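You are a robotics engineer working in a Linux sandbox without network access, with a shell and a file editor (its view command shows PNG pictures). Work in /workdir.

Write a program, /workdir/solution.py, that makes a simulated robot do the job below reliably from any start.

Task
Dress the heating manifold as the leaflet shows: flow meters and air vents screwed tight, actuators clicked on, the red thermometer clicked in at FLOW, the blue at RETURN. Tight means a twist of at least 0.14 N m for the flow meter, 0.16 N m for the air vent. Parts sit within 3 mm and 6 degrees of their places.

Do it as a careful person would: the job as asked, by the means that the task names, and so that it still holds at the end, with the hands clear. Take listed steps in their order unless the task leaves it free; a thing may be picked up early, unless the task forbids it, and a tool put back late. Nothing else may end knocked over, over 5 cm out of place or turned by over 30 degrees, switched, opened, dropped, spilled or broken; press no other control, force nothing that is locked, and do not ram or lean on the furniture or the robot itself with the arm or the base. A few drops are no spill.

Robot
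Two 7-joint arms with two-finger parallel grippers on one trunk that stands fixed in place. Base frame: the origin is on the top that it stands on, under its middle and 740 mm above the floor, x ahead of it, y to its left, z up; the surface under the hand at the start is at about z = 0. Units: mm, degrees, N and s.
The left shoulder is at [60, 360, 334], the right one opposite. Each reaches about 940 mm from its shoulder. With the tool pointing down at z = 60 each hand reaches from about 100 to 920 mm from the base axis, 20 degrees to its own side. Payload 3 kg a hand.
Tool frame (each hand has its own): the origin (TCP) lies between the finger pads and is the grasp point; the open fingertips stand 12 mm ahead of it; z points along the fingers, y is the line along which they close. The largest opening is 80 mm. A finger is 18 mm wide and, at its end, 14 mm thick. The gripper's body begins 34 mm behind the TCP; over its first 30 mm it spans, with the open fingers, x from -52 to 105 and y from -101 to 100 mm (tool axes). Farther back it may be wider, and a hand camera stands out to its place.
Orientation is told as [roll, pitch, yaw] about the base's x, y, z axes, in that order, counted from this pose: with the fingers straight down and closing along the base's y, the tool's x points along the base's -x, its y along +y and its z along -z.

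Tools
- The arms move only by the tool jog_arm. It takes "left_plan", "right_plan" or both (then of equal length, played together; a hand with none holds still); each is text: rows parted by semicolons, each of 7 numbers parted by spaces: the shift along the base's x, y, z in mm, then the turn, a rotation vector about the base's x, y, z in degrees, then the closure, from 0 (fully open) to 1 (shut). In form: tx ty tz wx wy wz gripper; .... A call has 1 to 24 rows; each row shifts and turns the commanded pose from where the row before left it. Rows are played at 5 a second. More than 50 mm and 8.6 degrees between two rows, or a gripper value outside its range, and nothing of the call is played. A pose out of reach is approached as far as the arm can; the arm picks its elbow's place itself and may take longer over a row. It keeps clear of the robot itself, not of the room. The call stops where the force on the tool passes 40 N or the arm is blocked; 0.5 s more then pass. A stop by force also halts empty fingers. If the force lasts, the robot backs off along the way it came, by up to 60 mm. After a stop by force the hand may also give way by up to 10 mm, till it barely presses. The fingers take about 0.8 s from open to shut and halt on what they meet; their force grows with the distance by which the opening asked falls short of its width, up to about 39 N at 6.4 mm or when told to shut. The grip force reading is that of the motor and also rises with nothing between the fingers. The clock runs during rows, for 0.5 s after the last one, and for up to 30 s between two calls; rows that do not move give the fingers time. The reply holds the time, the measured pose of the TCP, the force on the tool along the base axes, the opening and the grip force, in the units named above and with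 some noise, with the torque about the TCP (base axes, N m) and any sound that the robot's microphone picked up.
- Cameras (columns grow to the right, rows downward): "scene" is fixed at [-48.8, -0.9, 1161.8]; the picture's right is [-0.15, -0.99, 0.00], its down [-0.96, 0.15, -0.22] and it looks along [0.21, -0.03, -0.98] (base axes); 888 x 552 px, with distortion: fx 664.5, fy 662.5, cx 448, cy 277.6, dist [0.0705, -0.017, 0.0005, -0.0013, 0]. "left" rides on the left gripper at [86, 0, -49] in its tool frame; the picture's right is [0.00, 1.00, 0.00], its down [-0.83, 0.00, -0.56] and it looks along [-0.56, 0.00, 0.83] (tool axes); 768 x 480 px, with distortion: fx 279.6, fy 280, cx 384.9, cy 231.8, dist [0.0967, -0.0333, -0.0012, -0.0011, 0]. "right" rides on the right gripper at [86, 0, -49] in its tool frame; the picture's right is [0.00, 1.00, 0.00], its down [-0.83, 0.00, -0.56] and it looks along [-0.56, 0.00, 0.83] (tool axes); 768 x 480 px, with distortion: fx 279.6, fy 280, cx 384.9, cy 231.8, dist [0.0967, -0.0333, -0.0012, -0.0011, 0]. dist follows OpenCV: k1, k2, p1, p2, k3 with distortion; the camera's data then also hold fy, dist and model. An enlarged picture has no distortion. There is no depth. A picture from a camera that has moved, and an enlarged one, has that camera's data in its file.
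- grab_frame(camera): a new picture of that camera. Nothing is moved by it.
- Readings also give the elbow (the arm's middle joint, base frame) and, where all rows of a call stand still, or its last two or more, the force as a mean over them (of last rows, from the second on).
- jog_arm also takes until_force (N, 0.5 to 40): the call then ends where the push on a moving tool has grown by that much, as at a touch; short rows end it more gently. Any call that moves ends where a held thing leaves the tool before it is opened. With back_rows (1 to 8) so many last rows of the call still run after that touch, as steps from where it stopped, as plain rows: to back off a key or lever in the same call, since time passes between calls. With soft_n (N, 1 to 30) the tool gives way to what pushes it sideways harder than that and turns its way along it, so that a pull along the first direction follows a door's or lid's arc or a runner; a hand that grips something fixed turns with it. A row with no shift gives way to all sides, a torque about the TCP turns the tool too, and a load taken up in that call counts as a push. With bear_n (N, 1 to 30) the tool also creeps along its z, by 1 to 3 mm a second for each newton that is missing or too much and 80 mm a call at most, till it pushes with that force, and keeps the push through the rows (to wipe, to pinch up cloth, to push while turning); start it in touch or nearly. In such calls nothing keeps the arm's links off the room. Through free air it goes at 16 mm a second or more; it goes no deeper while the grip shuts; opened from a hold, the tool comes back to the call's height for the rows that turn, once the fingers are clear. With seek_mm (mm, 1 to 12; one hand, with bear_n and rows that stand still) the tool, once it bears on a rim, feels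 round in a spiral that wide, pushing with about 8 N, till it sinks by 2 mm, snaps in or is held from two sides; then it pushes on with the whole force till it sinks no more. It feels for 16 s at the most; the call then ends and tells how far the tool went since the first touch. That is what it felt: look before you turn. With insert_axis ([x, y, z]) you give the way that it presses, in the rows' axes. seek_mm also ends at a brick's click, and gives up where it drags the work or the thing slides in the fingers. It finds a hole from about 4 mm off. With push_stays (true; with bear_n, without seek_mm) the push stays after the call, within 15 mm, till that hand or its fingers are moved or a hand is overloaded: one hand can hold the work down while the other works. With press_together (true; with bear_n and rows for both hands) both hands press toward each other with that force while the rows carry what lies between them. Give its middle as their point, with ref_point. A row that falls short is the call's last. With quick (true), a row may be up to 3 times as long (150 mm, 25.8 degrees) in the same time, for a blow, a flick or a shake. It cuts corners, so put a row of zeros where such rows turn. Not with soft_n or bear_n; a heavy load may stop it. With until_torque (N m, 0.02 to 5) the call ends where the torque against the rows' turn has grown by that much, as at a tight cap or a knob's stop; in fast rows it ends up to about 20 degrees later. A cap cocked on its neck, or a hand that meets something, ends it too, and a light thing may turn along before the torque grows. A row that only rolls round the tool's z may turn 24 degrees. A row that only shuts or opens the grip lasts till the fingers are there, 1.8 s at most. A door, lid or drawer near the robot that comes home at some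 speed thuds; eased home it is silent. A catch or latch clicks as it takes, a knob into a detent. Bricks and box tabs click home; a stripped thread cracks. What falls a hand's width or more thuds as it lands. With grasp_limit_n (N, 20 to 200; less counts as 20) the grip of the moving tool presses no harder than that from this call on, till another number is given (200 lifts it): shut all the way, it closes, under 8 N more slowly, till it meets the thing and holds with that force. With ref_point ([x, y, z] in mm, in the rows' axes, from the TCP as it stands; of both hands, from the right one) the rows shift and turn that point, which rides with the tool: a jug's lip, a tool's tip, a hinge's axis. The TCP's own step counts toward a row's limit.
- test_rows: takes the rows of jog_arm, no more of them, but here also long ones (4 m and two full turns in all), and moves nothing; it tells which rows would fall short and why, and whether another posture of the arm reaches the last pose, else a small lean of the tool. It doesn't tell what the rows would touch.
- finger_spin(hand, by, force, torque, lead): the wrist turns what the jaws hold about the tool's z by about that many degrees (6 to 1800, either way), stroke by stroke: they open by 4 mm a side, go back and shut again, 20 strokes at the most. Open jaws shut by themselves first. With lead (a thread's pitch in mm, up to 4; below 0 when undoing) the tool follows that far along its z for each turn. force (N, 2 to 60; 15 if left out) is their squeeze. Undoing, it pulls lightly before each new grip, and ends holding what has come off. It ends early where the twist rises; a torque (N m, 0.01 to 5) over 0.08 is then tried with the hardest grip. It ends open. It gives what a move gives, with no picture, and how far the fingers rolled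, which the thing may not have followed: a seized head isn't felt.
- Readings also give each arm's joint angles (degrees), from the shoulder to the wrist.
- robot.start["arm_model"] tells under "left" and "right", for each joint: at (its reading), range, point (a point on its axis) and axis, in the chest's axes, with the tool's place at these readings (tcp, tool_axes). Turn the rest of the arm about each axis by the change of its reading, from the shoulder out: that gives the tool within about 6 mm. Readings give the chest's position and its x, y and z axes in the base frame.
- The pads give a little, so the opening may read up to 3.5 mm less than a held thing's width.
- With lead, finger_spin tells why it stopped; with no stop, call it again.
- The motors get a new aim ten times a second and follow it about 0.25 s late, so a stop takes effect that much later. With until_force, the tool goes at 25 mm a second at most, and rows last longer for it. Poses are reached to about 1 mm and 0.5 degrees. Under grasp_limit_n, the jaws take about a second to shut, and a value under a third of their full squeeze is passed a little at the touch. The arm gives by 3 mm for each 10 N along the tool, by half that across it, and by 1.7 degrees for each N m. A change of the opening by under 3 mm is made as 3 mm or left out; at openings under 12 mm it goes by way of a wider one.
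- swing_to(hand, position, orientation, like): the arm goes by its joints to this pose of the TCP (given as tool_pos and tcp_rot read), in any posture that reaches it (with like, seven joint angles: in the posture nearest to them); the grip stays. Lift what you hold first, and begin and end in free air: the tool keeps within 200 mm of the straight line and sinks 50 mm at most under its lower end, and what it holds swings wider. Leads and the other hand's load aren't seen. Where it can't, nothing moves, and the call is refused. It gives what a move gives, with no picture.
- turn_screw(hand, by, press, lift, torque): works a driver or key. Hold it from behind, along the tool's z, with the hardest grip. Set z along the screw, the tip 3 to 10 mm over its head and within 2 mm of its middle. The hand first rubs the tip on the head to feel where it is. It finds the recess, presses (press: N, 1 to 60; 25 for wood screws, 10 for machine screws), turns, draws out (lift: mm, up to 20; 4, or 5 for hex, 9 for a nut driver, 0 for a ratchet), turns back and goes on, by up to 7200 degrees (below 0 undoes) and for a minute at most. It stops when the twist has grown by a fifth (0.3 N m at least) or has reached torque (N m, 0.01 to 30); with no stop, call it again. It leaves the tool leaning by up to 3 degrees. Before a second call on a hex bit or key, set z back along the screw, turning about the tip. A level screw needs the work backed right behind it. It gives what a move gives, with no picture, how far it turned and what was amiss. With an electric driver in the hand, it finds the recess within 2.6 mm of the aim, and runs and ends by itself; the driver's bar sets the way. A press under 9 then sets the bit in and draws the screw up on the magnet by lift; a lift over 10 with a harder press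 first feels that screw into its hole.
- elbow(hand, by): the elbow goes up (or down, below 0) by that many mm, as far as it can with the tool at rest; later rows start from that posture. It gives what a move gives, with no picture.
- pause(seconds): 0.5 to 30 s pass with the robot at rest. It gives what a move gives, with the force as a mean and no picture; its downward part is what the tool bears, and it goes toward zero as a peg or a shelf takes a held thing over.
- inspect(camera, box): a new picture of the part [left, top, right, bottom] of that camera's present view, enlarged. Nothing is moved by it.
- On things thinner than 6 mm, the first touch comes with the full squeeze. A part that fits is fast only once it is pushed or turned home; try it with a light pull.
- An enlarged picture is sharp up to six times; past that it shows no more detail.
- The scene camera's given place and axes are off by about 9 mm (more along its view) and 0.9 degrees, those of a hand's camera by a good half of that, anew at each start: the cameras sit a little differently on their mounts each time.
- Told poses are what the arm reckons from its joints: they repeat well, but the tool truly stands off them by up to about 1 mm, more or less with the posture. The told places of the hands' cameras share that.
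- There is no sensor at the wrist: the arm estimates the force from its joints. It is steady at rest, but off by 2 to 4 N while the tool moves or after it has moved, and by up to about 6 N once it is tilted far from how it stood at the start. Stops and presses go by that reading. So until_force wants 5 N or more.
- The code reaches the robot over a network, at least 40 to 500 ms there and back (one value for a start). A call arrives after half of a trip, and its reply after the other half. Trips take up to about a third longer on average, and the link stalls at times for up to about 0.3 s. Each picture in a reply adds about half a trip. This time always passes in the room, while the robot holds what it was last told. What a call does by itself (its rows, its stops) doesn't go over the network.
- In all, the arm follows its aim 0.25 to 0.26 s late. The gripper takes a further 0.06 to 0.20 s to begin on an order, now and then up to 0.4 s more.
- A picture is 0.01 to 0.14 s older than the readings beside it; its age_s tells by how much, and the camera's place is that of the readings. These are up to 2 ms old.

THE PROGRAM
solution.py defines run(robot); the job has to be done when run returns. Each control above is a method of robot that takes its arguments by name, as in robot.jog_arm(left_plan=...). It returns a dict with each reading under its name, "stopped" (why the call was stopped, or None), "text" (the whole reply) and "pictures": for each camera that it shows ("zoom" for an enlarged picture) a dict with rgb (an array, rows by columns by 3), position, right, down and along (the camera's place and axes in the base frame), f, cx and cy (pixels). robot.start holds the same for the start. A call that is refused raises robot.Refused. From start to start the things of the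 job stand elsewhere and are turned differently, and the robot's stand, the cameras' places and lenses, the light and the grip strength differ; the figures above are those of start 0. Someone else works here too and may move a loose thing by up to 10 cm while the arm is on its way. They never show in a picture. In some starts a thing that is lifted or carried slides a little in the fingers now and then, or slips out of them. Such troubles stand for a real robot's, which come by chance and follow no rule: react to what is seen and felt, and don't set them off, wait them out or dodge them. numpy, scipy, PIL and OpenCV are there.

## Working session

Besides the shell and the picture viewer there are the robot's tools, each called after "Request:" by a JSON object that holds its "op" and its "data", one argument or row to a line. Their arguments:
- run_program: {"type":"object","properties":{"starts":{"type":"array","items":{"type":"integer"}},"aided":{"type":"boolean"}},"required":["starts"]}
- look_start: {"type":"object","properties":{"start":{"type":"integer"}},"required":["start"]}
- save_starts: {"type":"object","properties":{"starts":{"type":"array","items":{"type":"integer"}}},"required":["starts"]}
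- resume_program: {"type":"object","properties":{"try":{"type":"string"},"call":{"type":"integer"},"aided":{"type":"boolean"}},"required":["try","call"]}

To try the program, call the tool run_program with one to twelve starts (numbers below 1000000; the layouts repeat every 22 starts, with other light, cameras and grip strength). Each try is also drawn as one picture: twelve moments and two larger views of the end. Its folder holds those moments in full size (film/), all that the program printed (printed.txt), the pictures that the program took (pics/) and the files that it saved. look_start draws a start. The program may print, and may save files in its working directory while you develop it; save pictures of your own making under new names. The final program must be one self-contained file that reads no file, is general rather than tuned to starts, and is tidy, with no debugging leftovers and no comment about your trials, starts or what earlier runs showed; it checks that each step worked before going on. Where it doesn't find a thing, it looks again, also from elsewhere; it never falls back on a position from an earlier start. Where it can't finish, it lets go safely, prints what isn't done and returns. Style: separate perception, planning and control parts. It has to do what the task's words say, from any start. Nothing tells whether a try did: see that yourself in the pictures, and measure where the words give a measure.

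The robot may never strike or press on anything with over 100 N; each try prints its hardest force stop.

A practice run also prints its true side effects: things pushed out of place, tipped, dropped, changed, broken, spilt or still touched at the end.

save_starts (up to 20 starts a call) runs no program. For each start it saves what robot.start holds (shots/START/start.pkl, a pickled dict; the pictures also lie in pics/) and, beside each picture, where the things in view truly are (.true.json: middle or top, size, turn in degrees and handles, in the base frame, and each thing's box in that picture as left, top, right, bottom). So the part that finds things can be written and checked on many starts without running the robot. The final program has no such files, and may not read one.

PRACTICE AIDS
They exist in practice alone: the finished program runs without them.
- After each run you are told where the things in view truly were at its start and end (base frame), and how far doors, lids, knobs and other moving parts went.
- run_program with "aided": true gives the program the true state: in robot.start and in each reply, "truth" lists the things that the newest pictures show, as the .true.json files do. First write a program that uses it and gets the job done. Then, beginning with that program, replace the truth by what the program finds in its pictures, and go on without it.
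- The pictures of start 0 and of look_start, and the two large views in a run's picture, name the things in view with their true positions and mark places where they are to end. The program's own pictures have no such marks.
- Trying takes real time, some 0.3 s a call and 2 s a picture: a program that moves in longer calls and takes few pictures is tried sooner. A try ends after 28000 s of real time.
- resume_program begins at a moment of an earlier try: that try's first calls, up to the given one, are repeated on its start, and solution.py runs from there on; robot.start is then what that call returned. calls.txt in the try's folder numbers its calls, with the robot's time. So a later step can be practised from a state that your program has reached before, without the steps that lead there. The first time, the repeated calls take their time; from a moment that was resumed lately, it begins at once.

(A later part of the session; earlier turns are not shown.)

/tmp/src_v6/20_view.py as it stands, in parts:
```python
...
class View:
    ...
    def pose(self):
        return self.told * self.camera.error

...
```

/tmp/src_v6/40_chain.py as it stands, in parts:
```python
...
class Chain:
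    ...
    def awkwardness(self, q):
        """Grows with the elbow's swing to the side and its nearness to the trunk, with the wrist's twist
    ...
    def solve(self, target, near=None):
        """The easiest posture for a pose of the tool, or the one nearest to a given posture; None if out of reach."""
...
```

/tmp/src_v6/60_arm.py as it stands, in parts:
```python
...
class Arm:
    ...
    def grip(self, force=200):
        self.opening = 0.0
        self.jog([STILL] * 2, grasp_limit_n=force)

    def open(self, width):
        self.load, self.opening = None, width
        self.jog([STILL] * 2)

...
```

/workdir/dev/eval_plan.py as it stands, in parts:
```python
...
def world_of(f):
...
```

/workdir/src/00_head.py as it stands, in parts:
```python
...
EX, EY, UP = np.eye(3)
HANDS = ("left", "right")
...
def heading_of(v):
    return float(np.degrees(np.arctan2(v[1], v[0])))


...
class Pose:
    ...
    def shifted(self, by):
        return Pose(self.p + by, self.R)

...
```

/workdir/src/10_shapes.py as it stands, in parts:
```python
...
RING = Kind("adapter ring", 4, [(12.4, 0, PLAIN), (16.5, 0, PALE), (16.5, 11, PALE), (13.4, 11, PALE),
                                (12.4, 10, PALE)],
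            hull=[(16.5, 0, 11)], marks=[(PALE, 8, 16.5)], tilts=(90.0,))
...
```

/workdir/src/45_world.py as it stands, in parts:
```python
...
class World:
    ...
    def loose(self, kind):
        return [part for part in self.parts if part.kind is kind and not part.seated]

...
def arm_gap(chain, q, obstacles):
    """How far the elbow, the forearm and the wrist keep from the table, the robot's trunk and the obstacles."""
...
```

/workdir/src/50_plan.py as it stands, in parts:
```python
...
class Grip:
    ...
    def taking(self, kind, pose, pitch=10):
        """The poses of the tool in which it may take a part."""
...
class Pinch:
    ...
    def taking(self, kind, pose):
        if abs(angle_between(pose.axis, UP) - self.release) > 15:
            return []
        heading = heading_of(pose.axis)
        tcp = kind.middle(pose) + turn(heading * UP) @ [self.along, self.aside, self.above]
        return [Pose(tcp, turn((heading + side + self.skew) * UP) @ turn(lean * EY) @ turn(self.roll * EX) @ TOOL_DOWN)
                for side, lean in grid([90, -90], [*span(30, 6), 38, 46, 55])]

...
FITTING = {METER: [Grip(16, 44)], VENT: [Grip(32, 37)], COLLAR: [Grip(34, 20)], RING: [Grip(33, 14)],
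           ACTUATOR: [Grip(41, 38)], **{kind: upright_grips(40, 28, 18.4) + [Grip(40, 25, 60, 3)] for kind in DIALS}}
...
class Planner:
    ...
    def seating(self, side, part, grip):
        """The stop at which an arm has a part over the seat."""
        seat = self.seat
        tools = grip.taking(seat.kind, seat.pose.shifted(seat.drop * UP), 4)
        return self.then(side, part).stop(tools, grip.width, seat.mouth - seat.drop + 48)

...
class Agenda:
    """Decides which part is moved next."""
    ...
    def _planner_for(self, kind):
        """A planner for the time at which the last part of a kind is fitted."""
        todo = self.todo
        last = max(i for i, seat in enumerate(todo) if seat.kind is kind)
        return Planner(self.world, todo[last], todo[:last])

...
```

```bash
cd /workdir && cat src/60_arm.py src/70_crew.py
```

```text
# ======================================================================================
# Control
# ======================================================================================

STILL = np.zeros(6)


class Trouble(Exception):
    """A step did not go as planned."""


class OutOfReach(Trouble):
    """An arm cannot get to where it was sent."""


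@dataclass
class Load:
    """What a gripper holds: the part, its pose in the tool's frame and its width between the fingers."""

    part: Part
    held: Pose
    width: float


class Link:
    """Passes calls to the robot, and keeps its newest readings and what it has heard."""

    def __init__(self, robot):
        self.robot = robot
        self.readings, self.heard = dict(robot.start), ""

    def __call__(self, name, **arguments):
        try:
            reply = getattr(self.robot, name)(**arguments)
        except self.robot.Refused as refusal:
            raise Trouble(f"{name} was refused: {refusal}") from None
        if "time" in reply:
            self.readings = reply
            self.heard += "".join(line for line in reply["text"].splitlines() if line.startswith("heard"))
        return reply


class Arm:
    """One arm with its gripper and its camera. Its aim is the pose that it was last told to hold."""

    def __init__(self, link, side):
        self.link, self.side, self.camera = link, side, Camera()
        start = link.robot.start
        chest = Pose(start["chest position"], np.transpose(start["chest axes"]))
        self.chain = Chain(start["arm_model"][side], chest)
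        self.aim, self.opening = self.pose, self.width
        self.load, self.manifold = None, None

    def _read(self, name):
        return np.array(self.link.readings[f"{self.side}_{name}"], float)

    @property
    def pose(self):
        R = Rotation.from_euler("xyz", self._read("tcp_rot"), degrees=True).as_matrix()
        return Pose(self._read("tool_pos"), R @ TOOL_DOWN)

    @property
    def joints(self):
        return self._read("joint angles")

    @property
    def width(self):
        return float(self._read("grip_width"))

    @property
    def twist(self):
        """The torque with which the tool turns a screw in."""
        return float(-self._read("torque") @ self.aim.axis)

    def _plan(self, rows):
        closure = np.clip(1 - self.opening / 80, 0, 1)
        return {f"{self.side}_plan": ";".join(" ".join(f"{value:.3f}" for value in (*row, closure)) for row in rows)}

    def jog(self, rows, **options):
        reply = self.link("jog_arm", **self._plan(rows), **options)
        for row in rows:
            self.aim = Pose(self.aim.p + row[:3], turn(row[3:]) @ self.aim.R)
        if reply["stopped"] or "bear_n" in options or not self.pose.is_near(self.aim, 4, 3):
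            self.aim = self.pose
        self._check_load()
        return reply

    def line(self, target, step=30.0, **options):
        """Moves straight toward a pose."""
        offset = self.aim.offset_to(target)
        count = int(max(np.linalg.norm(offset[:3]) / step, np.linalg.norm(offset[3:]) / 8)) + 1
        return self.jog([offset / count] * min(count, 23) + [STILL], **options)

    def settle(self, target):
        """Moves straight through free air to a pose, as exactly as the arm can."""
        self.line(target)
        if not self.pose.is_near(target, 1.3, 1):
            self.aim = self.pose
            self.line(target)
        if not self.pose.is_near(target, 2, 1.5):
            raise OutOfReach(f"the {self.side} arm does not get to its place")

    def roll(self, angle):
        """Turns the tool about its own axis, the way that tightens a screw if the angle is positive."""
        count = int(abs(angle) / 15) + 1
        self.jog([np.r_[0, 0, 0, self.aim.axis * angle / count]] * count + [STILL])

    def wrench(self, angle):
        """Rolls the way that tightens a screw, and creeps to a halt so that the twist stays on."""
        self.jog([np.r_[0, 0, 0, self.aim.axis * step] for step in [(angle - 6) / 3] * 3 + [1.0] * 6])

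    def make_room_to_roll(self, wanted, angles=(0.0,)):
        """Rolls by one of some angles, or as nearly as leaves the wrist room; returns how far it can then roll either way."""
        room = []
        for way, to_limit in ((-1, self.chain.high[6] - self.joints[6]), (1, self.joints[6] - self.chain.low[6])):
            text = self.link("test_rows", **self._plan([np.r_[0, 0, 0, self.aim.axis * way * 8]] * 24))["text"]
            short = re.search(r"fall short: row (\d+)", text)
            room.append(min(to_limit, 8 * (int(short[1]) - 1.5) if short else 192))
        half = min(wanted, sum(room) / 2)
        allowed = np.clip(angles, half - room[0], room[1] - half)
        self.roll(allowed[np.argmin(np.abs(allowed - angles) + np.abs(allowed) / 20)])
        return half

    def push(self, force, rows=8, **options):
        """Bears straight down with a force."""
        self.jog([STILL] * rows, bear_n=force, insert_axis=[0, 0, -1], **options)

    def spin(self, angle, **options):
        """Turns a screw by strokes, as far as the wrist has room; tells whether something put a stop to it."""
        reply = self.link("finger_spin", hand=self.side, by=round(angle), **options)
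        self.aim, self.opening = self.pose, self.width
        return "stopped: " in reply["text"]

    def swing(self, q, halvings=3):
        """Goes to a posture by the joints. A swing that is refused is made in halves, and a short one by rows."""
        target = self.chain.forward(q)
        rpy = Rotation.from_matrix(target.R @ TOOL_DOWN.T).as_euler("xyz", degrees=True)
        try:
            reply = self.link("swing_to", hand=self.side, position=target.p.round(2).tolist(),
                              orientation=rpy.round(3).tolist(), like=np.round(q, 1).tolist())
            self.aim = target if self.pose.is_near(target, 4, 3) and not reply["stopped"] else self.pose
        except Trouble:
            if halvings and np.abs(q - self.joints).max() > 12:
                self.swing((self.joints + q) / 2, halvings - 1)
                self.swing(q, halvings - 1)
            elif self.pose.is_near(target, 150, 30):
                self.line(target)
        self._check_load()
        if not self.pose.is_near(target, 10, 5):
            raise OutOfReach(f"the {self.side} arm stopped on its way")

    def _check_load(self):
        if self.load and self.width < self.load.width / 2:
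            name, self.load = self.load.part.kind.name, None
            raise Trouble(f"the {name} slipped out of the fingers")

    def grip(self, force=200):
        self.opening = 0.0
        self.jog([STILL] * 2, grasp_limit_n=force)

    def open(self, width):
        self.load, self.opening = None, width
        self.jog([STILL] * 2)

    def set_down(self):
        """Lowers the load onto whatever is below it, and lets go."""
        high = self.aim
        self.line(high.shifted(-high.p[2] * UP), until_force=8)
        self.open(min(80.0, self.width + 12))
        self.line(high)

    def _view(self, picture, screens):
        return View(picture, self.camera, [solid.moved(self.pose) for solid in fingers(self.width)] + screens)

    def picture(self, screens):
        return self._view(self.link("grab_frame", camera=self.side)["pictures"][self.side], screens)

    def close_up(self, point, radius, screens):
        """An enlarged picture of a ball round a point."""
        lens = self._view(self.link.robot.start["pictures"][self.side], [])
        local = (self.pose * HAND_CAMERA * self.camera.error).local(point)
        half = np.minimum(lens.focal[0] * radius / max(local[2], 20) * np.array([1.6, 1]), lens.size / 2)
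        middle = np.clip(lens.image(local), half, lens.size - half)
        box = np.round(np.r_[middle - half, middle + half]).astype(int).tolist()
        return self._view(self.link("inspect", camera=self.side, box=box)["pictures"]["zoom"], screens)


class Crew:
    """The two arms in their world: moving through free air and looking about."""

    SURVEY = {"left": ((235, 330, 18), (-30, 330, 3), (-50, 120, 3), (170, 110, 3)),
              "right": ((235, -480, 18), (-20, -480, 3), (-50, -230, 3), (200, -240, 12))}

    def __init__(self, robot):
        self.link = Link(robot)
        self.arms = {side: Arm(self.link, side) for side in HANDS}
        self.world = World({side: arm.chain for side, arm in self.arms.items()})
        self.doubted, self.swings = [], itertools.cycle((45, -45, 0))

    def note_postures(self):
        self.world.joints = {side: arm.joints for side, arm in self.arms.items()}

    def body(self, arm):
        hand = hand_points(round(arm.width))
        return np.vstack([hand, load_points(arm.load.part.kind, arm.load.held)]) if arm.load else hand

    def travel(self, arm, goal):
        """Goes to a posture through free air. Where the way is blocked, it turns back and takes another."""
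        shunned = []
        while len(shunned) < 3:
            self.note_postures()
            stops = Router(self.world, arm.side, self.body(arm), shunned).route(arm.joints, goal)
            if stops is None:
                break
            try:
                for q in stops:
                    behind = arm.joints
                    arm.swing(q)
                return
            except OutOfReach:
                blocked = arm.joints
            if np.abs(blocked - behind).max() > 3:
                with suppress(OutOfReach):
                    arm.swing(behind)
            if np.abs(blocked - goal).max() < 12:
                break
            shunned.append(blocked + 15 * unit(q - blocked))
        raise OutOfReach(f"the {arm.side} arm finds no free way")

    def park(self, arm):
        goal = self.world.parked(arm.side)
        if np.abs(arm.joints - goal).max() > 8:
            self.travel(arm, goal)

    def screens(self, arm):
        """What may hide things from a hand camera, besides the parts."""
        self.note_postures()
        return self.world.furniture() + self.world.arm_solids(other(arm.side), 18)

    def face(self, arm, target, distance, heading, lean):
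        """Brings a hand camera to look at a point; tells whether it got there."""
        self.note_postures()
        options = vantages(self.world, arm.side, target, distance, heading, lean, self.body(arm))
        for q in itertools.islice(options, 3):
            try:
                self.travel(arm, q)
            except Trouble:
                continue
            arm.jog([STILL])
            return True
        return False

    def take_turn(self, arm):
        """Gives the table to one arm."""
        self.park(self.arms[other(arm.side)])

    def _sweep(self, arm, heading=0):
        """Wide pictures of this arm's half of the table."""
        self.take_turn(arm)
        return [arm.picture(self.screens(arm)) for x, y, lean in self.SURVEY[arm.side]
                if self.face(arm, self.world.manifold.pose([x, y, 0]), 330, heading, lean)]

    def _circle(self, arm, offset=0):
        """Wide and enlarged pictures of the manifold from three sides."""
        wide, close = [], []
        middle, way = self.world.manifold.pose(Manifold.MIDDLE), 1 if arm.side == "right" else -1
        for heading, radius in ((0, 125), (90, 160), (170, 125)):
            if self.face(arm, middle, 250, way * (heading + offset), 24):
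                wide.append(arm.picture(self.screens(arm)))
                close.append(arm.close_up(middle, radius, self.screens(arm)))
        return wide, close

    def _spot_manifold(self):
        """Finds the manifold roughly: in the scene camera, with the arms out of the way if need be, else by hand."""
        scene = View(self.link.robot.start["pictures"]["scene"], Camera())
        learn_table(scene.camera, [scene])
        if manifold := find_manifold([scene]):
            return manifold
        for arm in self.arms.values():
            self.park(arm)
        if manifold := find_manifold([View(self.link("grab_frame", camera="scene")["pictures"]["scene"], scene.camera)]):
            return manifold
        for arm in self.arms.values():
            self.take_turn(arm)
            if self.face(arm, np.array([350.0, 0, 0]), 450, 0, 20):
                view = arm.picture(self.screens(arm))
                learn_table(arm.camera, [view])
                if manifold := find_manifold([view]):
                    return manifold
        raise Trouble("the manifold is nowhere to be seen")

    def _calibrate(self, arm, wide, close, rough):
        """Calibrates a hand camera; while the result does not match the pictures, more are added from other sides."""
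        arm.manifold = calibrate(arm.camera, wide + close, rough)
        for offset in (35, -35):
            if outline_match(close, arm.manifold) >= 0.7:
                break
            self.take_turn(arm)
            for views, more in zip((wide, close), self._circle(arm, offset)):
                views += more
            arm.manifold = calibrate(arm.camera, wide + close, arm.manifold)

    def survey(self):
        """Finds the manifold, the leaflet and the parts, and calibrates both hand cameras on the manifold."""
        world, wide, close = self.world, {}, {}
        world.manifold = self._spot_manifold()
        for side, arm in self.arms.items():
            sweep, (circle, close[side]) = self._sweep(arm), self._circle(arm)
            wide[side] = sweep + circle
            learn_table(arm.camera, wide[side])
        rough = find_manifold(sum(wide.values(), [])) or world.manifold
        for side, arm in self.arms.items():
            self._calibrate(arm, wide[side], close[side], rough)
        left, right = (arm.manifold.pose for arm in self.arms.values())
        world.manifold = Manifold(flat_pose(*(left.p + right.p)[:2] / 2, heading_of(left.R[:, 0] + right.R[:, 0])))
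        world.leaflet = find_leaflet(sum(wide.values(), []), world.manifold)
        world.surveyed = True
        self._recount([view.behind(world.furniture()) for side in HANDS for view in wide[side] + close[side]])

    def _recount(self, views, middle=None, reach=(385, 730)):
        """Forgets the loose parts that the pictures show to be gone, and notes those that were missing."""
        world = self.world
        middle = world.manifold.pose([75, 52, 0]) if middle is None else middle
        world.parts = [part for part in world.parts if part.seated or not is_gone(views, part.kind, part.pose)]
        for _, kind, pose in find_parts(views, world.manifold, world.missing(), middle, reach, world.things()):
            doubts = sum(part.kind is kind and np.linalg.norm(part.middle - kind.middle(pose)) < 8
                         for part in self.doubted)
            if kind in world.missing() and doubts < 2:
                world.parts.append(Part(kind, pose))

    def doubt(self, part):
        """A close look did not show a part where it was thought to be."""
        self.world.parts.remove(part)
        self.doubted.append(Part(part.kind, part.pose))

    def search_near(self, arm, point):
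        """Looks from two sides at the table round a point."""
        point = np.r_[point[:2], 0]
        self.take_turn(arm)
        heading = heading_of(point - arm.chain.shoulder)
        views = [arm.picture(self.screens(arm)) for swing in (-45, 45) if self.face(arm, point, 260, heading + swing, 12)]
        self._recount(views, point, (170, 170))

    def search_everywhere(self):
        """Looks over the whole table, from other sides each time."""
        swing = next(self.swings)
        self._recount([view for arm in self.arms.values()
                       for view in self._sweep(arm, swing) + self._circle(arm, swing)[0]])
```

```bash
cd /workdir && cat src/75_handling.py src/80_job.py
```

```text
class Handling:
    """One move of one part, each step of it checked by sight or by feel."""

    PITCH = 1.5
    # Screwed parts: the grip on their widest brass, its squeeze, and the twist in N m from which they are tight.
    TIGHTENING = {METER: (Grip(24, 25), 40, 0.14), VENT: (Grip(32, 37), 31, 0.16)}
    CLICKING = (ACTUATOR, *DIALS)

    def __init__(self, crew, move):
        self.crew, self.world, self.move = crew, crew.world, move
        self.arm, self.part, self.kind = crew.arms[move.side], move.part, move.part.kind
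        self.stop, self.pick = move.pick, move.pick.tool

    def run(self):
        move, part = self.move, self.part
        if isinstance(move.grip, Hook):
            return self._drag()
        self._grasp()
        if part.perched and self._holds_fast():
            if move.seat and not part.jammed:
                return self._finish(move.seat, self._as_seen(move.seat.pose))
            self._unscrew()
        self._rise()
        self._approach(move.put)
        return self._fit(move.seat) if move.seat else self._put_down(move.goal)

    def recover(self):
        """After trouble: frees the hand, puts back what it holds and looks for what has moved or fallen."""
        arm, seat, place = self.arm, self.move.seat, self.arm.pose.p
        if arm.opening == 0 and not arm.load:
            arm.open(self.stop.opening)
        if np.linalg.norm((place - self.stop.tool.p)[:2]) < 90 and place[2] < self.stop.hover.p[2] - 3:
            self._rise()
        if arm.load:
            self._approach(self.move.pick)
            self._lower(self.pick, 10)
            self._let_go(self.part.pose)
            place = self.pick.p
        elif seat and self.part not in self.world.parts and np.linalg.norm((place - seat.pose.p)[:2]) < 50:
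            self._approach(self.move.put)
            self._see_on_seat(seat, self._as_seen(seat.pose), fastened=False)
        if not self.part.seated:
            self.crew.search_near(arm, place)

    def _close_up(self, shape, pose, screens=()):
        radius = np.hypot(shape.radius, shape.height / 2) + 12
        around = [solid for part in self.world.parts if np.linalg.norm((part.pose.p - pose.p)[:2]) > 8
                  for solid in part.solids]
        return self.arm.close_up(pose.at(shape.height / 2), radius, [*self.crew.screens(self.arm), *around, *screens])

    def _as_seen(self, pose):
        """A pose on the manifold as this arm and its camera have it."""
        return self.arm.manifold.pose * self.world.manifold.pose.inverse() * pose

    def _approach(self, stop):
        self.stop = stop
        self.crew.travel(self.arm, stop.joints)
        self.arm.settle(stop.hover)

    def _rise(self):
        """Goes straight up. A load that does not follow a moderate pull is let go."""
        arm = self.arm
        above = Pose([*arm.aim.p[:2], self.stop.hover.p[2]], arm.aim.R)
        if not arm.load:
            arm.line(above)
        elif arm.line(above, until_force=22)["stopped"]:
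            arm.open(self.stop.opening)
            arm.line(above)
            raise Trouble(f"the {self.kind.name} does not come up")

    def _lower(self, target, force):
        """Goes down to a pose, unless something is in the way; returns how far short of it the tool stays."""
        reply = self.arm.line(target, until_force=force)
        if "out of reach" in reply["text"] and not reply["stopped"] and not self.arm.pose.is_near(target, 2.5, 2):
            raise OutOfReach(f"the {self.arm.side} arm does not get down to its place")
        return self.arm.pose.p[2] - target.p[2]

    def _see_part(self):
        """Measures where the part rests under the hand; tells whether it is there."""
        part, world, view = self.part, self.world, self._close_up(self.kind, self.part.pose)
        if part.perched:
            pose, score = locate_fitted(view, self.kind, part.pose)
        else:
            pose, score = locate_resting([view], self.kind, part.pose, world.manifold)
            if score < SURE:
                for rival, _, lie in find_parts([view], world.manifold, [self.kind], part.middle, (24, 24),
                                                world.things([part]))[:1]:
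                    if rival > score + 0.1:
                        pose, score = locate_resting([view], self.kind, lie, world.manifold)
        if score > LIKELY:
            part.pose = pose
        return score > LIKELY

    def _reach_for_part(self):
        """Brings the open hand over the part, and aims it anew by what it sees there."""
        arm, part, stop = self.arm, self.part, self.move.pick
        arm.link.heard = ""
        self.crew.take_turn(arm)
        arm.open(stop.opening)
        self._approach(stop)
        planned = Part(self.kind, part.pose)
        if not self._see_part():
            self.crew.doubt(part)
            raise Trouble(f"the {self.kind.name} is not where it was expected")
        if angle_between(planned.pose.axis, part.pose.axis) > 20 or np.linalg.norm(part.middle - planned.middle) > 10:
            raise Trouble(f"the {self.kind.name} lies otherwise than expected")
        swing = np.eye(3) if abs(part.pose.axis[2]) > 0.95 else turn_onto(planned.pose.axis, part.pose.axis)
        self.pick = stop.tool.turned(swing, planned.middle).shifted(part.middle - planned.middle)
        arm.settle(self.pick.shifted((stop.rise - 8) * UP))

    def _drag(self):
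        """Sinks a fingertip into the part as far as it goes, eases off and draws the part along."""
        arm, part = self.arm, self.part
        shift = self.move.goal.p - part.pose.p
        self._reach_for_part()
        if self._lower(self.pick.shifted(-2 * UP), 8) > 5:
            raise Trouble(f"the finger does not get into the {self.kind.name}")
        arm.line(arm.pose.shifted(1.5 * UP))
        start, part.pose, self.stop = part.middle, part.pose.shifted(shift), self.move.put
        arm.line(arm.aim.shifted(shift), until_force=20)
        self._rise()
        self._look_after()
        if any(np.linalg.norm(left.middle - start) < np.linalg.norm(shift) / 2 for left in self.world.loose(self.kind)):
            raise Trouble(f"the {self.kind.name} did not follow the finger")

    def _look_after(self):
        """Looks for the part where it has just been left."""
        if not self._see_part():
            self.world.parts.remove(self.part)
            self.crew.search_near(self.arm, self.part.middle)

    def _grasp(self):
        arm, part, grip = self.arm, self.part, self.move.grip
        self._reach_for_part()
        if self._lower(self.pick, 14) > 2.5:
            raise Trouble(f"the fingers met something on their way to the {self.kind.name}")
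        arm.grip()
        self.world.parts.remove(part)
        if not grip.width - 5 < arm.width < grip.straddle + 3:
            raise Trouble(f"the fingers did not close on the {self.kind.name}")
        arm.load = Load(part, self.move.held, arm.width)

    def _holds_fast(self):
        """Tries with a light pull whether the load has caught on its thread or in its catch."""
        return self.kind not in (COLLAR, RING) and self._lower(self.arm.aim.shifted(10 * UP), 10) < -4

    def _unscrew(self):
        arm, load = self.arm, self.arm.load
        if self.kind in self.TIGHTENING:
            arm.open(self.stop.opening)
            arm.make_room_to_roll(90)
            for _ in range(3):
                if arm.spin(-1800, force=40, lead=-self.PITCH):
                    break
            arm.grip()
            arm.load, self.part.jammed = load, False

    def _see_load(self):
        """Measures how the part sits in the fingers."""
        arm, tool = self.arm, self.arm.pose
        expected = tool * arm.load.held
        pose, score = locate_held(self._close_up(self.kind, expected), self.kind, expected, tool)
        if score < LIKELY:
            raise Trouble(f"the {self.kind.name} does not sit in the fingers as it should")
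        arm.load.held = tool.inverse() * pose

    def _tool_for(self, goal, share=1.0):
        """The pose of the tool that has the load at a goal and takes out a share of its lean; None if it has no room."""
        tool = self.stop.tool
        pose = tool * self.arm.load.held
        righting = turn(share * turn_vector(turn_onto(pose.axis, goal.axis)))
        tool = tool.turned(righting, pose.p).shifted(goal.p - pose.p)
        hand = tool(hand_points(round(self.arm.width + 4)))
        return tool if min(hand[:, 2].min(), Obstacles(self.world.things()).gap(hand)) > -2 else None

    def _let_go(self, pose):
        self.part.pose = pose
        self.world.parts.append(self.part)
        self.arm.open(self.stop.opening)
        self._rise()

    def _put_down(self, goal):
        tool, release = self.stop.tool, self.move.grip.release
        if not release:
            self._see_load()
            tool = self._tool_for(goal) or self._tool_for(goal, 0.5) or self._tool_for(goal, 0) or tool
        self.arm.settle(tool.shifted(25 * UP))
        if self._lower(tool.shifted(-0.5 * UP), 12) > 15:
            raise Trouble(f"something is in the way of putting the {self.kind.name} down")
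        spot = self.world.manifold.ground(self.kind.middle(goal))
        self.part.perched = False
        self._let_go(self.kind.resting(spot, heading_of(goal.axis), self.kind.settled(release)))
        self._look_after()

    def _see_seat(self, seat):
        """The seat's pose as the camera sees it past the load."""
        arm, base = self.arm, self._as_seen(seat.base)
        view = self._close_up(seat.guide, base, [solid.moved(arm.pose * arm.load.held) for solid in self.kind.solids])
        return self._as_seen(seat.pose).shifted(locate_guide(view, seat.guide, base))

    def _height_over(self, pose):
        return (self.arm.pose * self.arm.load.held).p[2] - pose.p[2]

    def _insert(self, seat, pose):
        """Brings the part over or into its guide; tells whether it passed the rim."""
        arm, tool = self.arm, self._tool_for(pose.shifted(seat.drop * UP))
        if tool is None:
            raise Trouble(f"the {self.kind.name} has slid too far in the fingers")
        above = tool.shifted((seat.mouth - seat.drop + 6) * UP)
        if self._lower(above, 16) > 5:
            return False
        arm.settle(above)
        if seat.drop:
            return self._lower(tool, 16) < 3
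        arm.push(8, 14)
        if self._height_over(pose) > seat.mouth - 2.5:
            arm.push(10, seek_mm=4)
        return self._height_over(pose) < seat.mouth - 2.5

    def _click(self):
        """Presses the part home; tells whether it snapped in."""
        for force in (16, 24, 30, 30):
            if "snap" not in self.arm.link.heard:
                self.arm.push(force, soft_n=4)
        return "snap" in self.arm.link.heard

    def _embrace(self, grip, foot):
        """Puts the open fingers squarely round a part that stands on its thread."""
        arm = self.arm
        arm.open(grip.width + 10)
        tool = Pose(foot + grip.height * UP, turn_onto(arm.aim.axis, -UP) @ arm.aim.R)
        arm.settle(tool.shifted(max(0.0, arm.aim.p[2] - tool.p[2]) * UP))
        self._lower(tool, 10)

    def _run_down(self, pose, height):
        """Spins the part down its thread from a height, until the twist rises."""
        arm = self.arm
        self._embrace(self.move.grip, pose.at(height))
        arm.make_room_to_roll(90)
        if height > 1:
            arm.spin(360 * (height - 0.7) / self.PITCH, force=15, lead=self.PITCH)
        for _ in range(4):
            if arm.spin(480, force=15, lead=self.PITCH, torque=0.25):
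                break

    def _tighten(self, pose):
        """Goes on by short strokes, with the fingers across the bar, until the twist that they leave standing
        is that of a tight part; tells whether it came to that. The twist is read against that of the open hand."""
        arm, (grip, squeeze, tight), twists = self.arm, self.TIGHTENING[self.kind], []
        across = angle_about(-UP, arm.aim.R[:, 1], pose.R[:, 0]) % 180
        half = arm.make_room_to_roll(25, np.array([across - 180, across]))
        self._embrace(grip, pose.p)
        while len(twists) < 16:
            arm.roll(-2 * half if twists else -half)
            arm.grip(squeeze)
            arm.wrench(2 * half)
            held = arm.twist
            arm.open(grip.width + 10)
            twists.append(held - arm.twist)
            if len(twists) >= 3 and np.mean(twists[-3:]) >= tight and min(twists[-2:]) > tight / 2:
                return True
        return False

    def _see_on_seat(self, seat, pose, fastened):
        """Notes whether the part is on its seat, and whether it is home there."""
        part = self.part
        seen, score = locate_fitted(self._close_up(self.kind, pose), self.kind, pose)
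        self.world.parts = [known for known in self.world.parts if known is not part]
        if score > LIKELY:
            part.seated = seen.p[2] - pose.p[2] < 2 and (fastened or self.kind in (COLLAR, RING))
            part.pose, part.perched = seat.pose if part.seated else seen, not part.seated
            self.world.parts.append(part)

    def _fit(self, seat):
        for _ in range(3):
            self._see_load()
            pose = self._see_seat(seat)
            self.arm.link.heard = ""
            if self._insert(seat, pose) and (self.kind not in self.CLICKING or self._click()) or self._holds_fast():
                return self._finish(seat, pose)
            self._rise()
        raise Trouble(f"the {seat.name} does not go on")

    def _finish(self, seat, pose):
        """Screws or presses home a part that has caught, lets go of it and looks whether it is in its place."""
        part = self.part
        if self.kind in self.TIGHTENING:
            self._run_down(pose, np.clip(self._height_over(pose), 0, seat.mouth - 4))
            if not self._tighten(pose):
                print(f"The fingers slip on the {seat.name} before it is felt to be tight.")
        elif self.kind in self.CLICKING:
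            self._click()
        self._let_go(seat.pose)
        self._see_on_seat(seat, pose, fastened=True)
        if not part.seated:
            part.jammed = self.kind in self.TIGHTENING
            raise Trouble(f"the {seat.name} is not seen home on its place")
# ======================================================================================
# The job
# ======================================================================================


class Job:
    """Fills the seats one after the other."""

    MOVES_PER_SEAT = 20

    def __init__(self, robot):
        self.crew = Crew(robot)
        self.world, self.agenda, self.failed = self.crew.world, None, []

    def _carry_out(self, move):
        """Makes a move; a pose of the tool at which things go wrong again is avoided from then on."""
        handling = Handling(self.crew, move)
        try:
            handling.run()
        except Trouble as trouble:
            print(f"Trying again: {trouble}.")
            tool = handling.stop.tool
            repeats = sum(np.linalg.norm(tool.p - place) < 15 for place in self.failed)
            if isinstance(trouble, OutOfReach) or repeats > 1:
                self.world.barred[move.side].append((tool, 12 * max(repeats, 1)))
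            self.failed.append(tool.p)
            self._recover(handling)
            if handling.kind in self.world.missing():
                self.crew.search_everywhere()
        if move.part.seated:
            move.seat.part = move.part

    @staticmethod
    def _recover(handling):
        for _ in range(2):
            try:
                return handling.recover()
            except Trouble as trouble:
                print(f"Trying again: {trouble}.")
        return handling.recover()

    def _fill(self, seat):
        searches = 0
        for _ in range(self.MOVES_PER_SEAT):
            if move := self.agenda.next_move():
                self._carry_out(move)
                if seat.part:
                    return
            elif searches < 3:
                searches += 1
                self.crew.search_everywhere()
            else:
                raise Trouble(f"there is no {seat.kind.name} that the arms can get at")
        raise Trouble(f"the {seat.name} could not be fitted")

    def work(self):
        self.crew.survey()
        self.agenda = Agenda(self.world)
        while self.agenda.todo:
            self._fill(self.agenda.todo[0])

    def let_go(self):
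        for arm in self.crew.arms.values():
            if arm.load:
                arm.set_down()

    def withdraw(self):
        for arm in self.crew.arms.values():
            self.crew.park(arm)

    def report(self):
        left = [seat.name for seat in self.agenda.todo] if self.agenda else ["everything"]
        print(f"Not done: {', '.join(left)}." if left else "The manifold is dressed.")


def run(robot):
    job = Job(robot)
    for step in (job.work, job.let_go, job.withdraw):
        try:
            step()
        except Trouble as trouble:
            print(f"Giving up: {trouble}.")
    job.report()
```

```bash
cd /workdir && export OMP_NUM_THREADS=1 OPENBLAS_NUM_THREADS=1 && cat > /tmp/d1.py <<'E'
exec(open('/workdir/dev/eval_plan.py').read().split("if __name__")[0])
w=world_of('/workdir/dev/worlds/1.pkl'); A=Agenda(w)
print(w.manifold.pose.p, heading_of(w.manifold.pose.R[:,0]))
P=A._planner_for(RING); part=w.loose(RING)[0]; seat=P.seat
print(seat.name, seat.pose.p)
for side in HANDS:
    r=P.then(side,part); grip=FITTING[RING][0]
    tools=grip.taking(seat.kind, seat.pose.shifted(seat.drop*UP),4); rise=seat.mouth-seat.drop+48
    for t in tools:
        room=r.room(t,grip.width,rise)
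        if not room: continue
        low=r.chain.solve(t); high=None if low is None else r.chain.solve(t.shifted(rise*UP),low)
        if high is None: print(side,round(heading_of(t.R[:,0])),room,'noik'); continue
        print(side,round(heading_of(t.R[:,0])),np.round(room,1),[round(float(arm_gap(r.chain,q,r.for_arm))) for q in (low,high)],[round(float(r.chain.awkwardness(q)),2) for q in (low,high)],low.round(),np.abs(high-low).max().round())
    s=P.seating(side,part,grip); print(side,s and s.cost)
E
python3 /tmp/d1.py
```

```text
[235.27 -64.65   0.  ] 0.03262800163185412
adapter ring 4 [ 235.36 -214.65   66.5 ]
left -152 [2.1 2. ] [8, 9] [0.09, 0.09] [ 73.  31.  -0. 116.   0.  33. 101.] 7.0
left -148 [2.9 5. ] [7, 9] [0.25, 0.25] [ 74.  31.  -1. 116.   1.  33. 105.] 7.0
left -144 [4.5 8. ] [7, 9] [0.48, 0.49] [ 74.  31.  -1. 116.   1.  33. 109.] 7.0
left -140 [4.1 8. ] [7, 9] [0.79, 0.8] [ 74.  31.  -1. 116.   1.  33. 113.] 7.0
left -136 [3.4 8. ] [2, 2] [1.27, 1.1] [ 76.  31.  -3. 116.   3.  33. 115.] 7.0
left -132 [4.5 8. ] [60, 60] [1.98, 2.17] [  12.   66.   69.  110.  -72.   64. -199.] 6.0
left -128 [ 5.8 14. ] [60, 60] [1.73, 1.93] [  14.   61.   65.  111.  -68.   59. -196.] 6.0
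left -124 [ 5.6 14. ] [60, 60] [1.53, 1.73] [  17.   55.   60.  111.  -62.   54. -194.] 7.0
left -120 [4.5 8. ] [60, 60] [1.35, 1.57] [  22.   50.   55.  112.  -55.   49. -193.] 7.0
left -116 [3.6 8. ] [60, 60] [1.2, 1.42] [  26.   45.   49.  113.  -48.   45. -193.] 6.0
left -112 [3.8 8. ] [59, 60] [1.05, 1.27] [  32.   41.   43.  113.  -42.   42. -192.] 6.0
left -44 [1.4 2. ] [9, 10] [0.0, 0.0] [  73.   31.    0.  116.   -0.   33. -151.] 7.0
left -40 [ 6.6 14. ] [9, 10] [0.0, 0.0] [  73.   31.    0.  116.   -0.   33. -147.] 7.0
left -36 [4.5 8. ] [9, 10] [0.0, 0.0] [  73.   31.    0.  116.   -0.   33. -143.] 7.0
left -32 [2.9 5. ] [9, 10] [0.0, 0.0] [  73.   31.    0.  116.   -0.   33. -139.] 7.0
left -28 [2.1 2. ] [9, 10] [0.0, 0.0] [  73.   31.    0.  116.   -0.   33. -135.] 7.0
left 44 [3.4 8. ] [9, 10] [0.0, 0.0] [ 73.  31.   0. 116.  -0.  33. -63.] 7.0
left 48 [4.5 8. ] [9, 10] [0.0, 0.0] [ 73.  31.   0. 116.  -0.  33. -59.] 7.0
left 52 [ 5.8 14. ] [9, 10] [0.0, 0.0] [ 73.  31.   0. 116.  -0.  33. -55.] 7.0
left 56 [ 5.6 14. ] [9, 10] [0.0, 0.0] [ 73.  31.   0. 116.  -0.  33. -51.] 7.0
left 60 [4.5 8. ] [9, 10] [0.0, 0.0] [ 73.  31.   0. 116.  -0.  33. -47.] 7.0
left 64 [3.6 8. ] [9, 10] [0.0, 0.0] [ 73.  31.   0. 116.  -0.  33. -43.] 7.0
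left 68 [3.8 8. ] [9, 10] [0.0, 0.0] [ 73.  31.   0. 116.  -0.  33. -39.] 7.0
left 136 [1.4 2. ] [9, 10] [0.0, 0.0] [ 73.  31.   0. 116.  -0.  33.  29.] 7.0
left 140 [ 6.6 14. ] [9, 10] [0.0, 0.0] [ 73.  31.   0. 116.  -0.  33.  33.] 7.0
left 144 [4.5 8. ] [9, 10] [0.0, 0.0] [ 73.  31.   0. 116.  -0.  33.  37.] 7.0
left 148 [2.9 5. ] [9, 10] [0.0, 0.0] [ 73.  31.   0. 116.  -0.  33.  41.] 7.0
left 152 [2.1 2. ] [9, 10] [0.0, 0.0] [ 73.  31.   0. 116.  -0.  33.  45.] 7.0
left 2.5701732643308994
right -152 [2.1 2. ] [57, 60] [1.77, 4.09] [  -6.   12.   57.  159.  144.  -18. -123.] 53.0
right -148 [2.9 5. ] [58, 60] [1.77, 4.1] [  -6.   12.   57.  159.  144.  -18. -127.] 53.0
right -144 [4.5 8. ] [59, 60] [1.77, 4.1] [  -6.   12.   57.  159.  144.  -18. -131.] 53.0
right -140 [4.1 8. ] [60, 60] [1.77, 4.1] [  -6.   12.   57.  159.  144.  -18. -135.] 53.0
right -136 [3.4 8. ] [60, 60] [1.77, 4.1] [  -6.   12.   57.  159.  144.  -18. -139.] 53.0
right -132 [4.5 8. ] [60, 60] [1.77, 4.1] [  -6.   12.   57.  159.  144.  -18. -143.] 53.0
right -128 [ 5.8 14. ] [60, 60] [1.77, 4.1] [  -6.   12.   57.  159.  144.  -18. -147.] 53.0
right -124 [ 5.6 14. ] [60, 60] [1.77, 4.1] [  -6.   12.   57.  159.  144.  -18. -151.] 53.0
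right -120 [4.5 8. ] [60, 60] [1.77, 4.1] [  -6.   12.   57.  159.  144.  -18. -155.] 53.0
right -116 [3.6 8. ] [60, 60] [1.77, 4.1] [  -6.   12.   57.  159.  144.  -18. -159.] 53.0
right -112 [3.8 8. ] [58, 60] [1.77, 4.1] [  -6.   12.   57.  159.  144.  -18. -163.] 53.0
right -44 [1.4 2. ] [60, 60] [1.77, 4.1] [  85.   12.  -57.  159. -144.  -18.   38.] 53.0
right -40 [ 6.6 14. ] [60, 60] [1.77, 4.1] [  85.   12.  -57.  159. -144.  -18.   34.] 53.0
right -36 [4.5 8. ] [59, 60] [1.77, 4.1] [  85.   12.  -57.  159. -144.  -18.   30.] 53.0
right -32 [2.9 5. ] [58, 60] [1.77, 4.09] [  85.   12.  -57.  159. -144.  -18.   26.] 53.0
right -28 [2.1 2. ] [57, 60] [1.77, 4.09] [  85.   12.  -57.  159. -144.  -18.   22.] 53.0
right 44 [3.4 8. ] [60, 60] [1.77, 4.1] [ -6.  12.  57. 159. 144. -18.  41.] 53.0
right 48 [4.5 8. ] [60, 60] [1.77, 4.1] [ -6.  12.  57. 159. 144. -18.  37.] 53.0
right 52 [ 5.8 14. ] [60, 60] [1.77, 4.09] [  85.   12.  -57.  159. -144.  -18.  -58.] 53.0
right 56 [ 5.6 14. ] [60, 60] [1.77, 4.1] [ -6.  12.  57. 159. 144. -18.  29.] 53.0
right 60 [4.5 8. ] [60, 60] [1.77, 4.1] [ -6.  12.  57. 159. 144. -18.  25.] 53.0
right 64 [3.6 8. ] [60, 60] [1.77, 4.09] [  85.   12.  -57.  159. -144.  -18.  -70.] 53.0
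right 68 [3.8 8. ] [59, 60] [1.77, 4.1] [ -6.  12.  57. 159. 144. -18.  17.] 53.0
right 136 [1.4 2. ] [60, 60] [1.77, 4.09] [  85.   12.  -57.  159. -144.  -18. -142.] 53.0
right 140 [ 6.6 14. ] [60, 60] [1.77, 4.09] [ -6.  12.  57. 159. 144. -18. -55.] 53.0
right 144 [4.5 8. ] [59, 60] [1.77, 4.09] [ -6.  12.  57. 159. 144. -18. -59.] 53.0
right 148 [2.9 5. ] [58, 60] [1.77, 4.09] [  85.   12.  -57.  159. -144.  -18. -154.] 53.0
right 152 [2.1 2. ] [57, 60] [1.77, 4.09] [ -6.  12.  57. 159. 144. -18. -67.] 53.0
right None
```

```bash
cd /workdir && grep -n "TRUNK\|^ARM\|^STAND\|KEEP_OUT" -A2 src/10_shapes.py | head -70; grep -n "def arm_gap" -A14 /tmp/src_v5/45_world.py; grep -n "TRUNK" /tmp/src_v5/*.py
```

```text
204:STAND = [Solid.rod([0, 0, -50], [0, 0, 60], 48), Solid.box((-60, 65), (-24, 24), (60, 130)),
205-         Solid.rod([0, 0, 130], [0, 0, 1300], 30),
206-         *(solid.moved(Pose([60, y, 0])) for y in (360, -360)
--
211:ARM = np.array([(2, -60, 0, 60), (3, -57, 0, 58), (3, 0, 0, 58), (3, 57, 0, 58), (4, -324, 0, 58), (4, -275, 0, 60),
212-                (4, -220, 0, 58), (4, -145, 12, 52), (4, -70, 8, 54), (4, 0, 0, 55), (4, -180, 48, 45), (4, -125, 70, 46),
213-                (4, -65, 82, 46), (4, 0, 80, 53), (4, 0, 40, 56), (6, -141, 0, 52), (6, -107, 0, 50),
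--
216:TRUNK = Solid.rod(200 * UP, 1300 * UP, 76)
217:KEEP_OUT = [Solid.rod([60, y, -50], [60, y, top], radius) for y in (360, -360) for top, radius in ((95, 101), (440, 95))]
218-
219-
117:def arm_gap(chain, q, obstacles):
118-    """How far the elbow, the forearm and the wrist keep from the table, the robot's trunk and the obstacles."""
119-    tool, points = chain.forward(q)
120-    elbow, wrist = points[3], points[4]
121-    balls = np.vstack([np.linspace(elbow, wrist, 7), tool.at(-210), tool([40, -40, -135]), tool([40, 40, -135])])
122-    radii = np.array([80, 80, 75, 70, 70, 70, 65, 60, 35, 35])
123-    return min(obstacles.gap(balls, radii), np.min(balls[:, 2] - radii), np.min(TRUNK.distance(balls[:3]) - radii[:3]))
124-
125-
126-class Router:
127-    """Finds ways for one arm through free air, as postures that are joined by straight lines in joint space."""
128-
129-    GAP = 15.0
130-
131-    def __init__(self, world, side, body, shunned=()):
/tmp/src_v5/10_shapes.py:215:TRUNK = Solid.rod(200 * UP, 1300 * UP, 76)
/tmp/src_v5/40_chain.py:65:        crowded = ramp(TRUNK.distance(elbow), 110, 50).reshape(q.shape[:-1])
/tmp/src_v5/45_world.py:123:    return min(obstacles.gap(balls, radii), np.min(balls[:, 2] - radii), np.min(TRUNK.distance(balls[:3]) - radii[:3]))
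```

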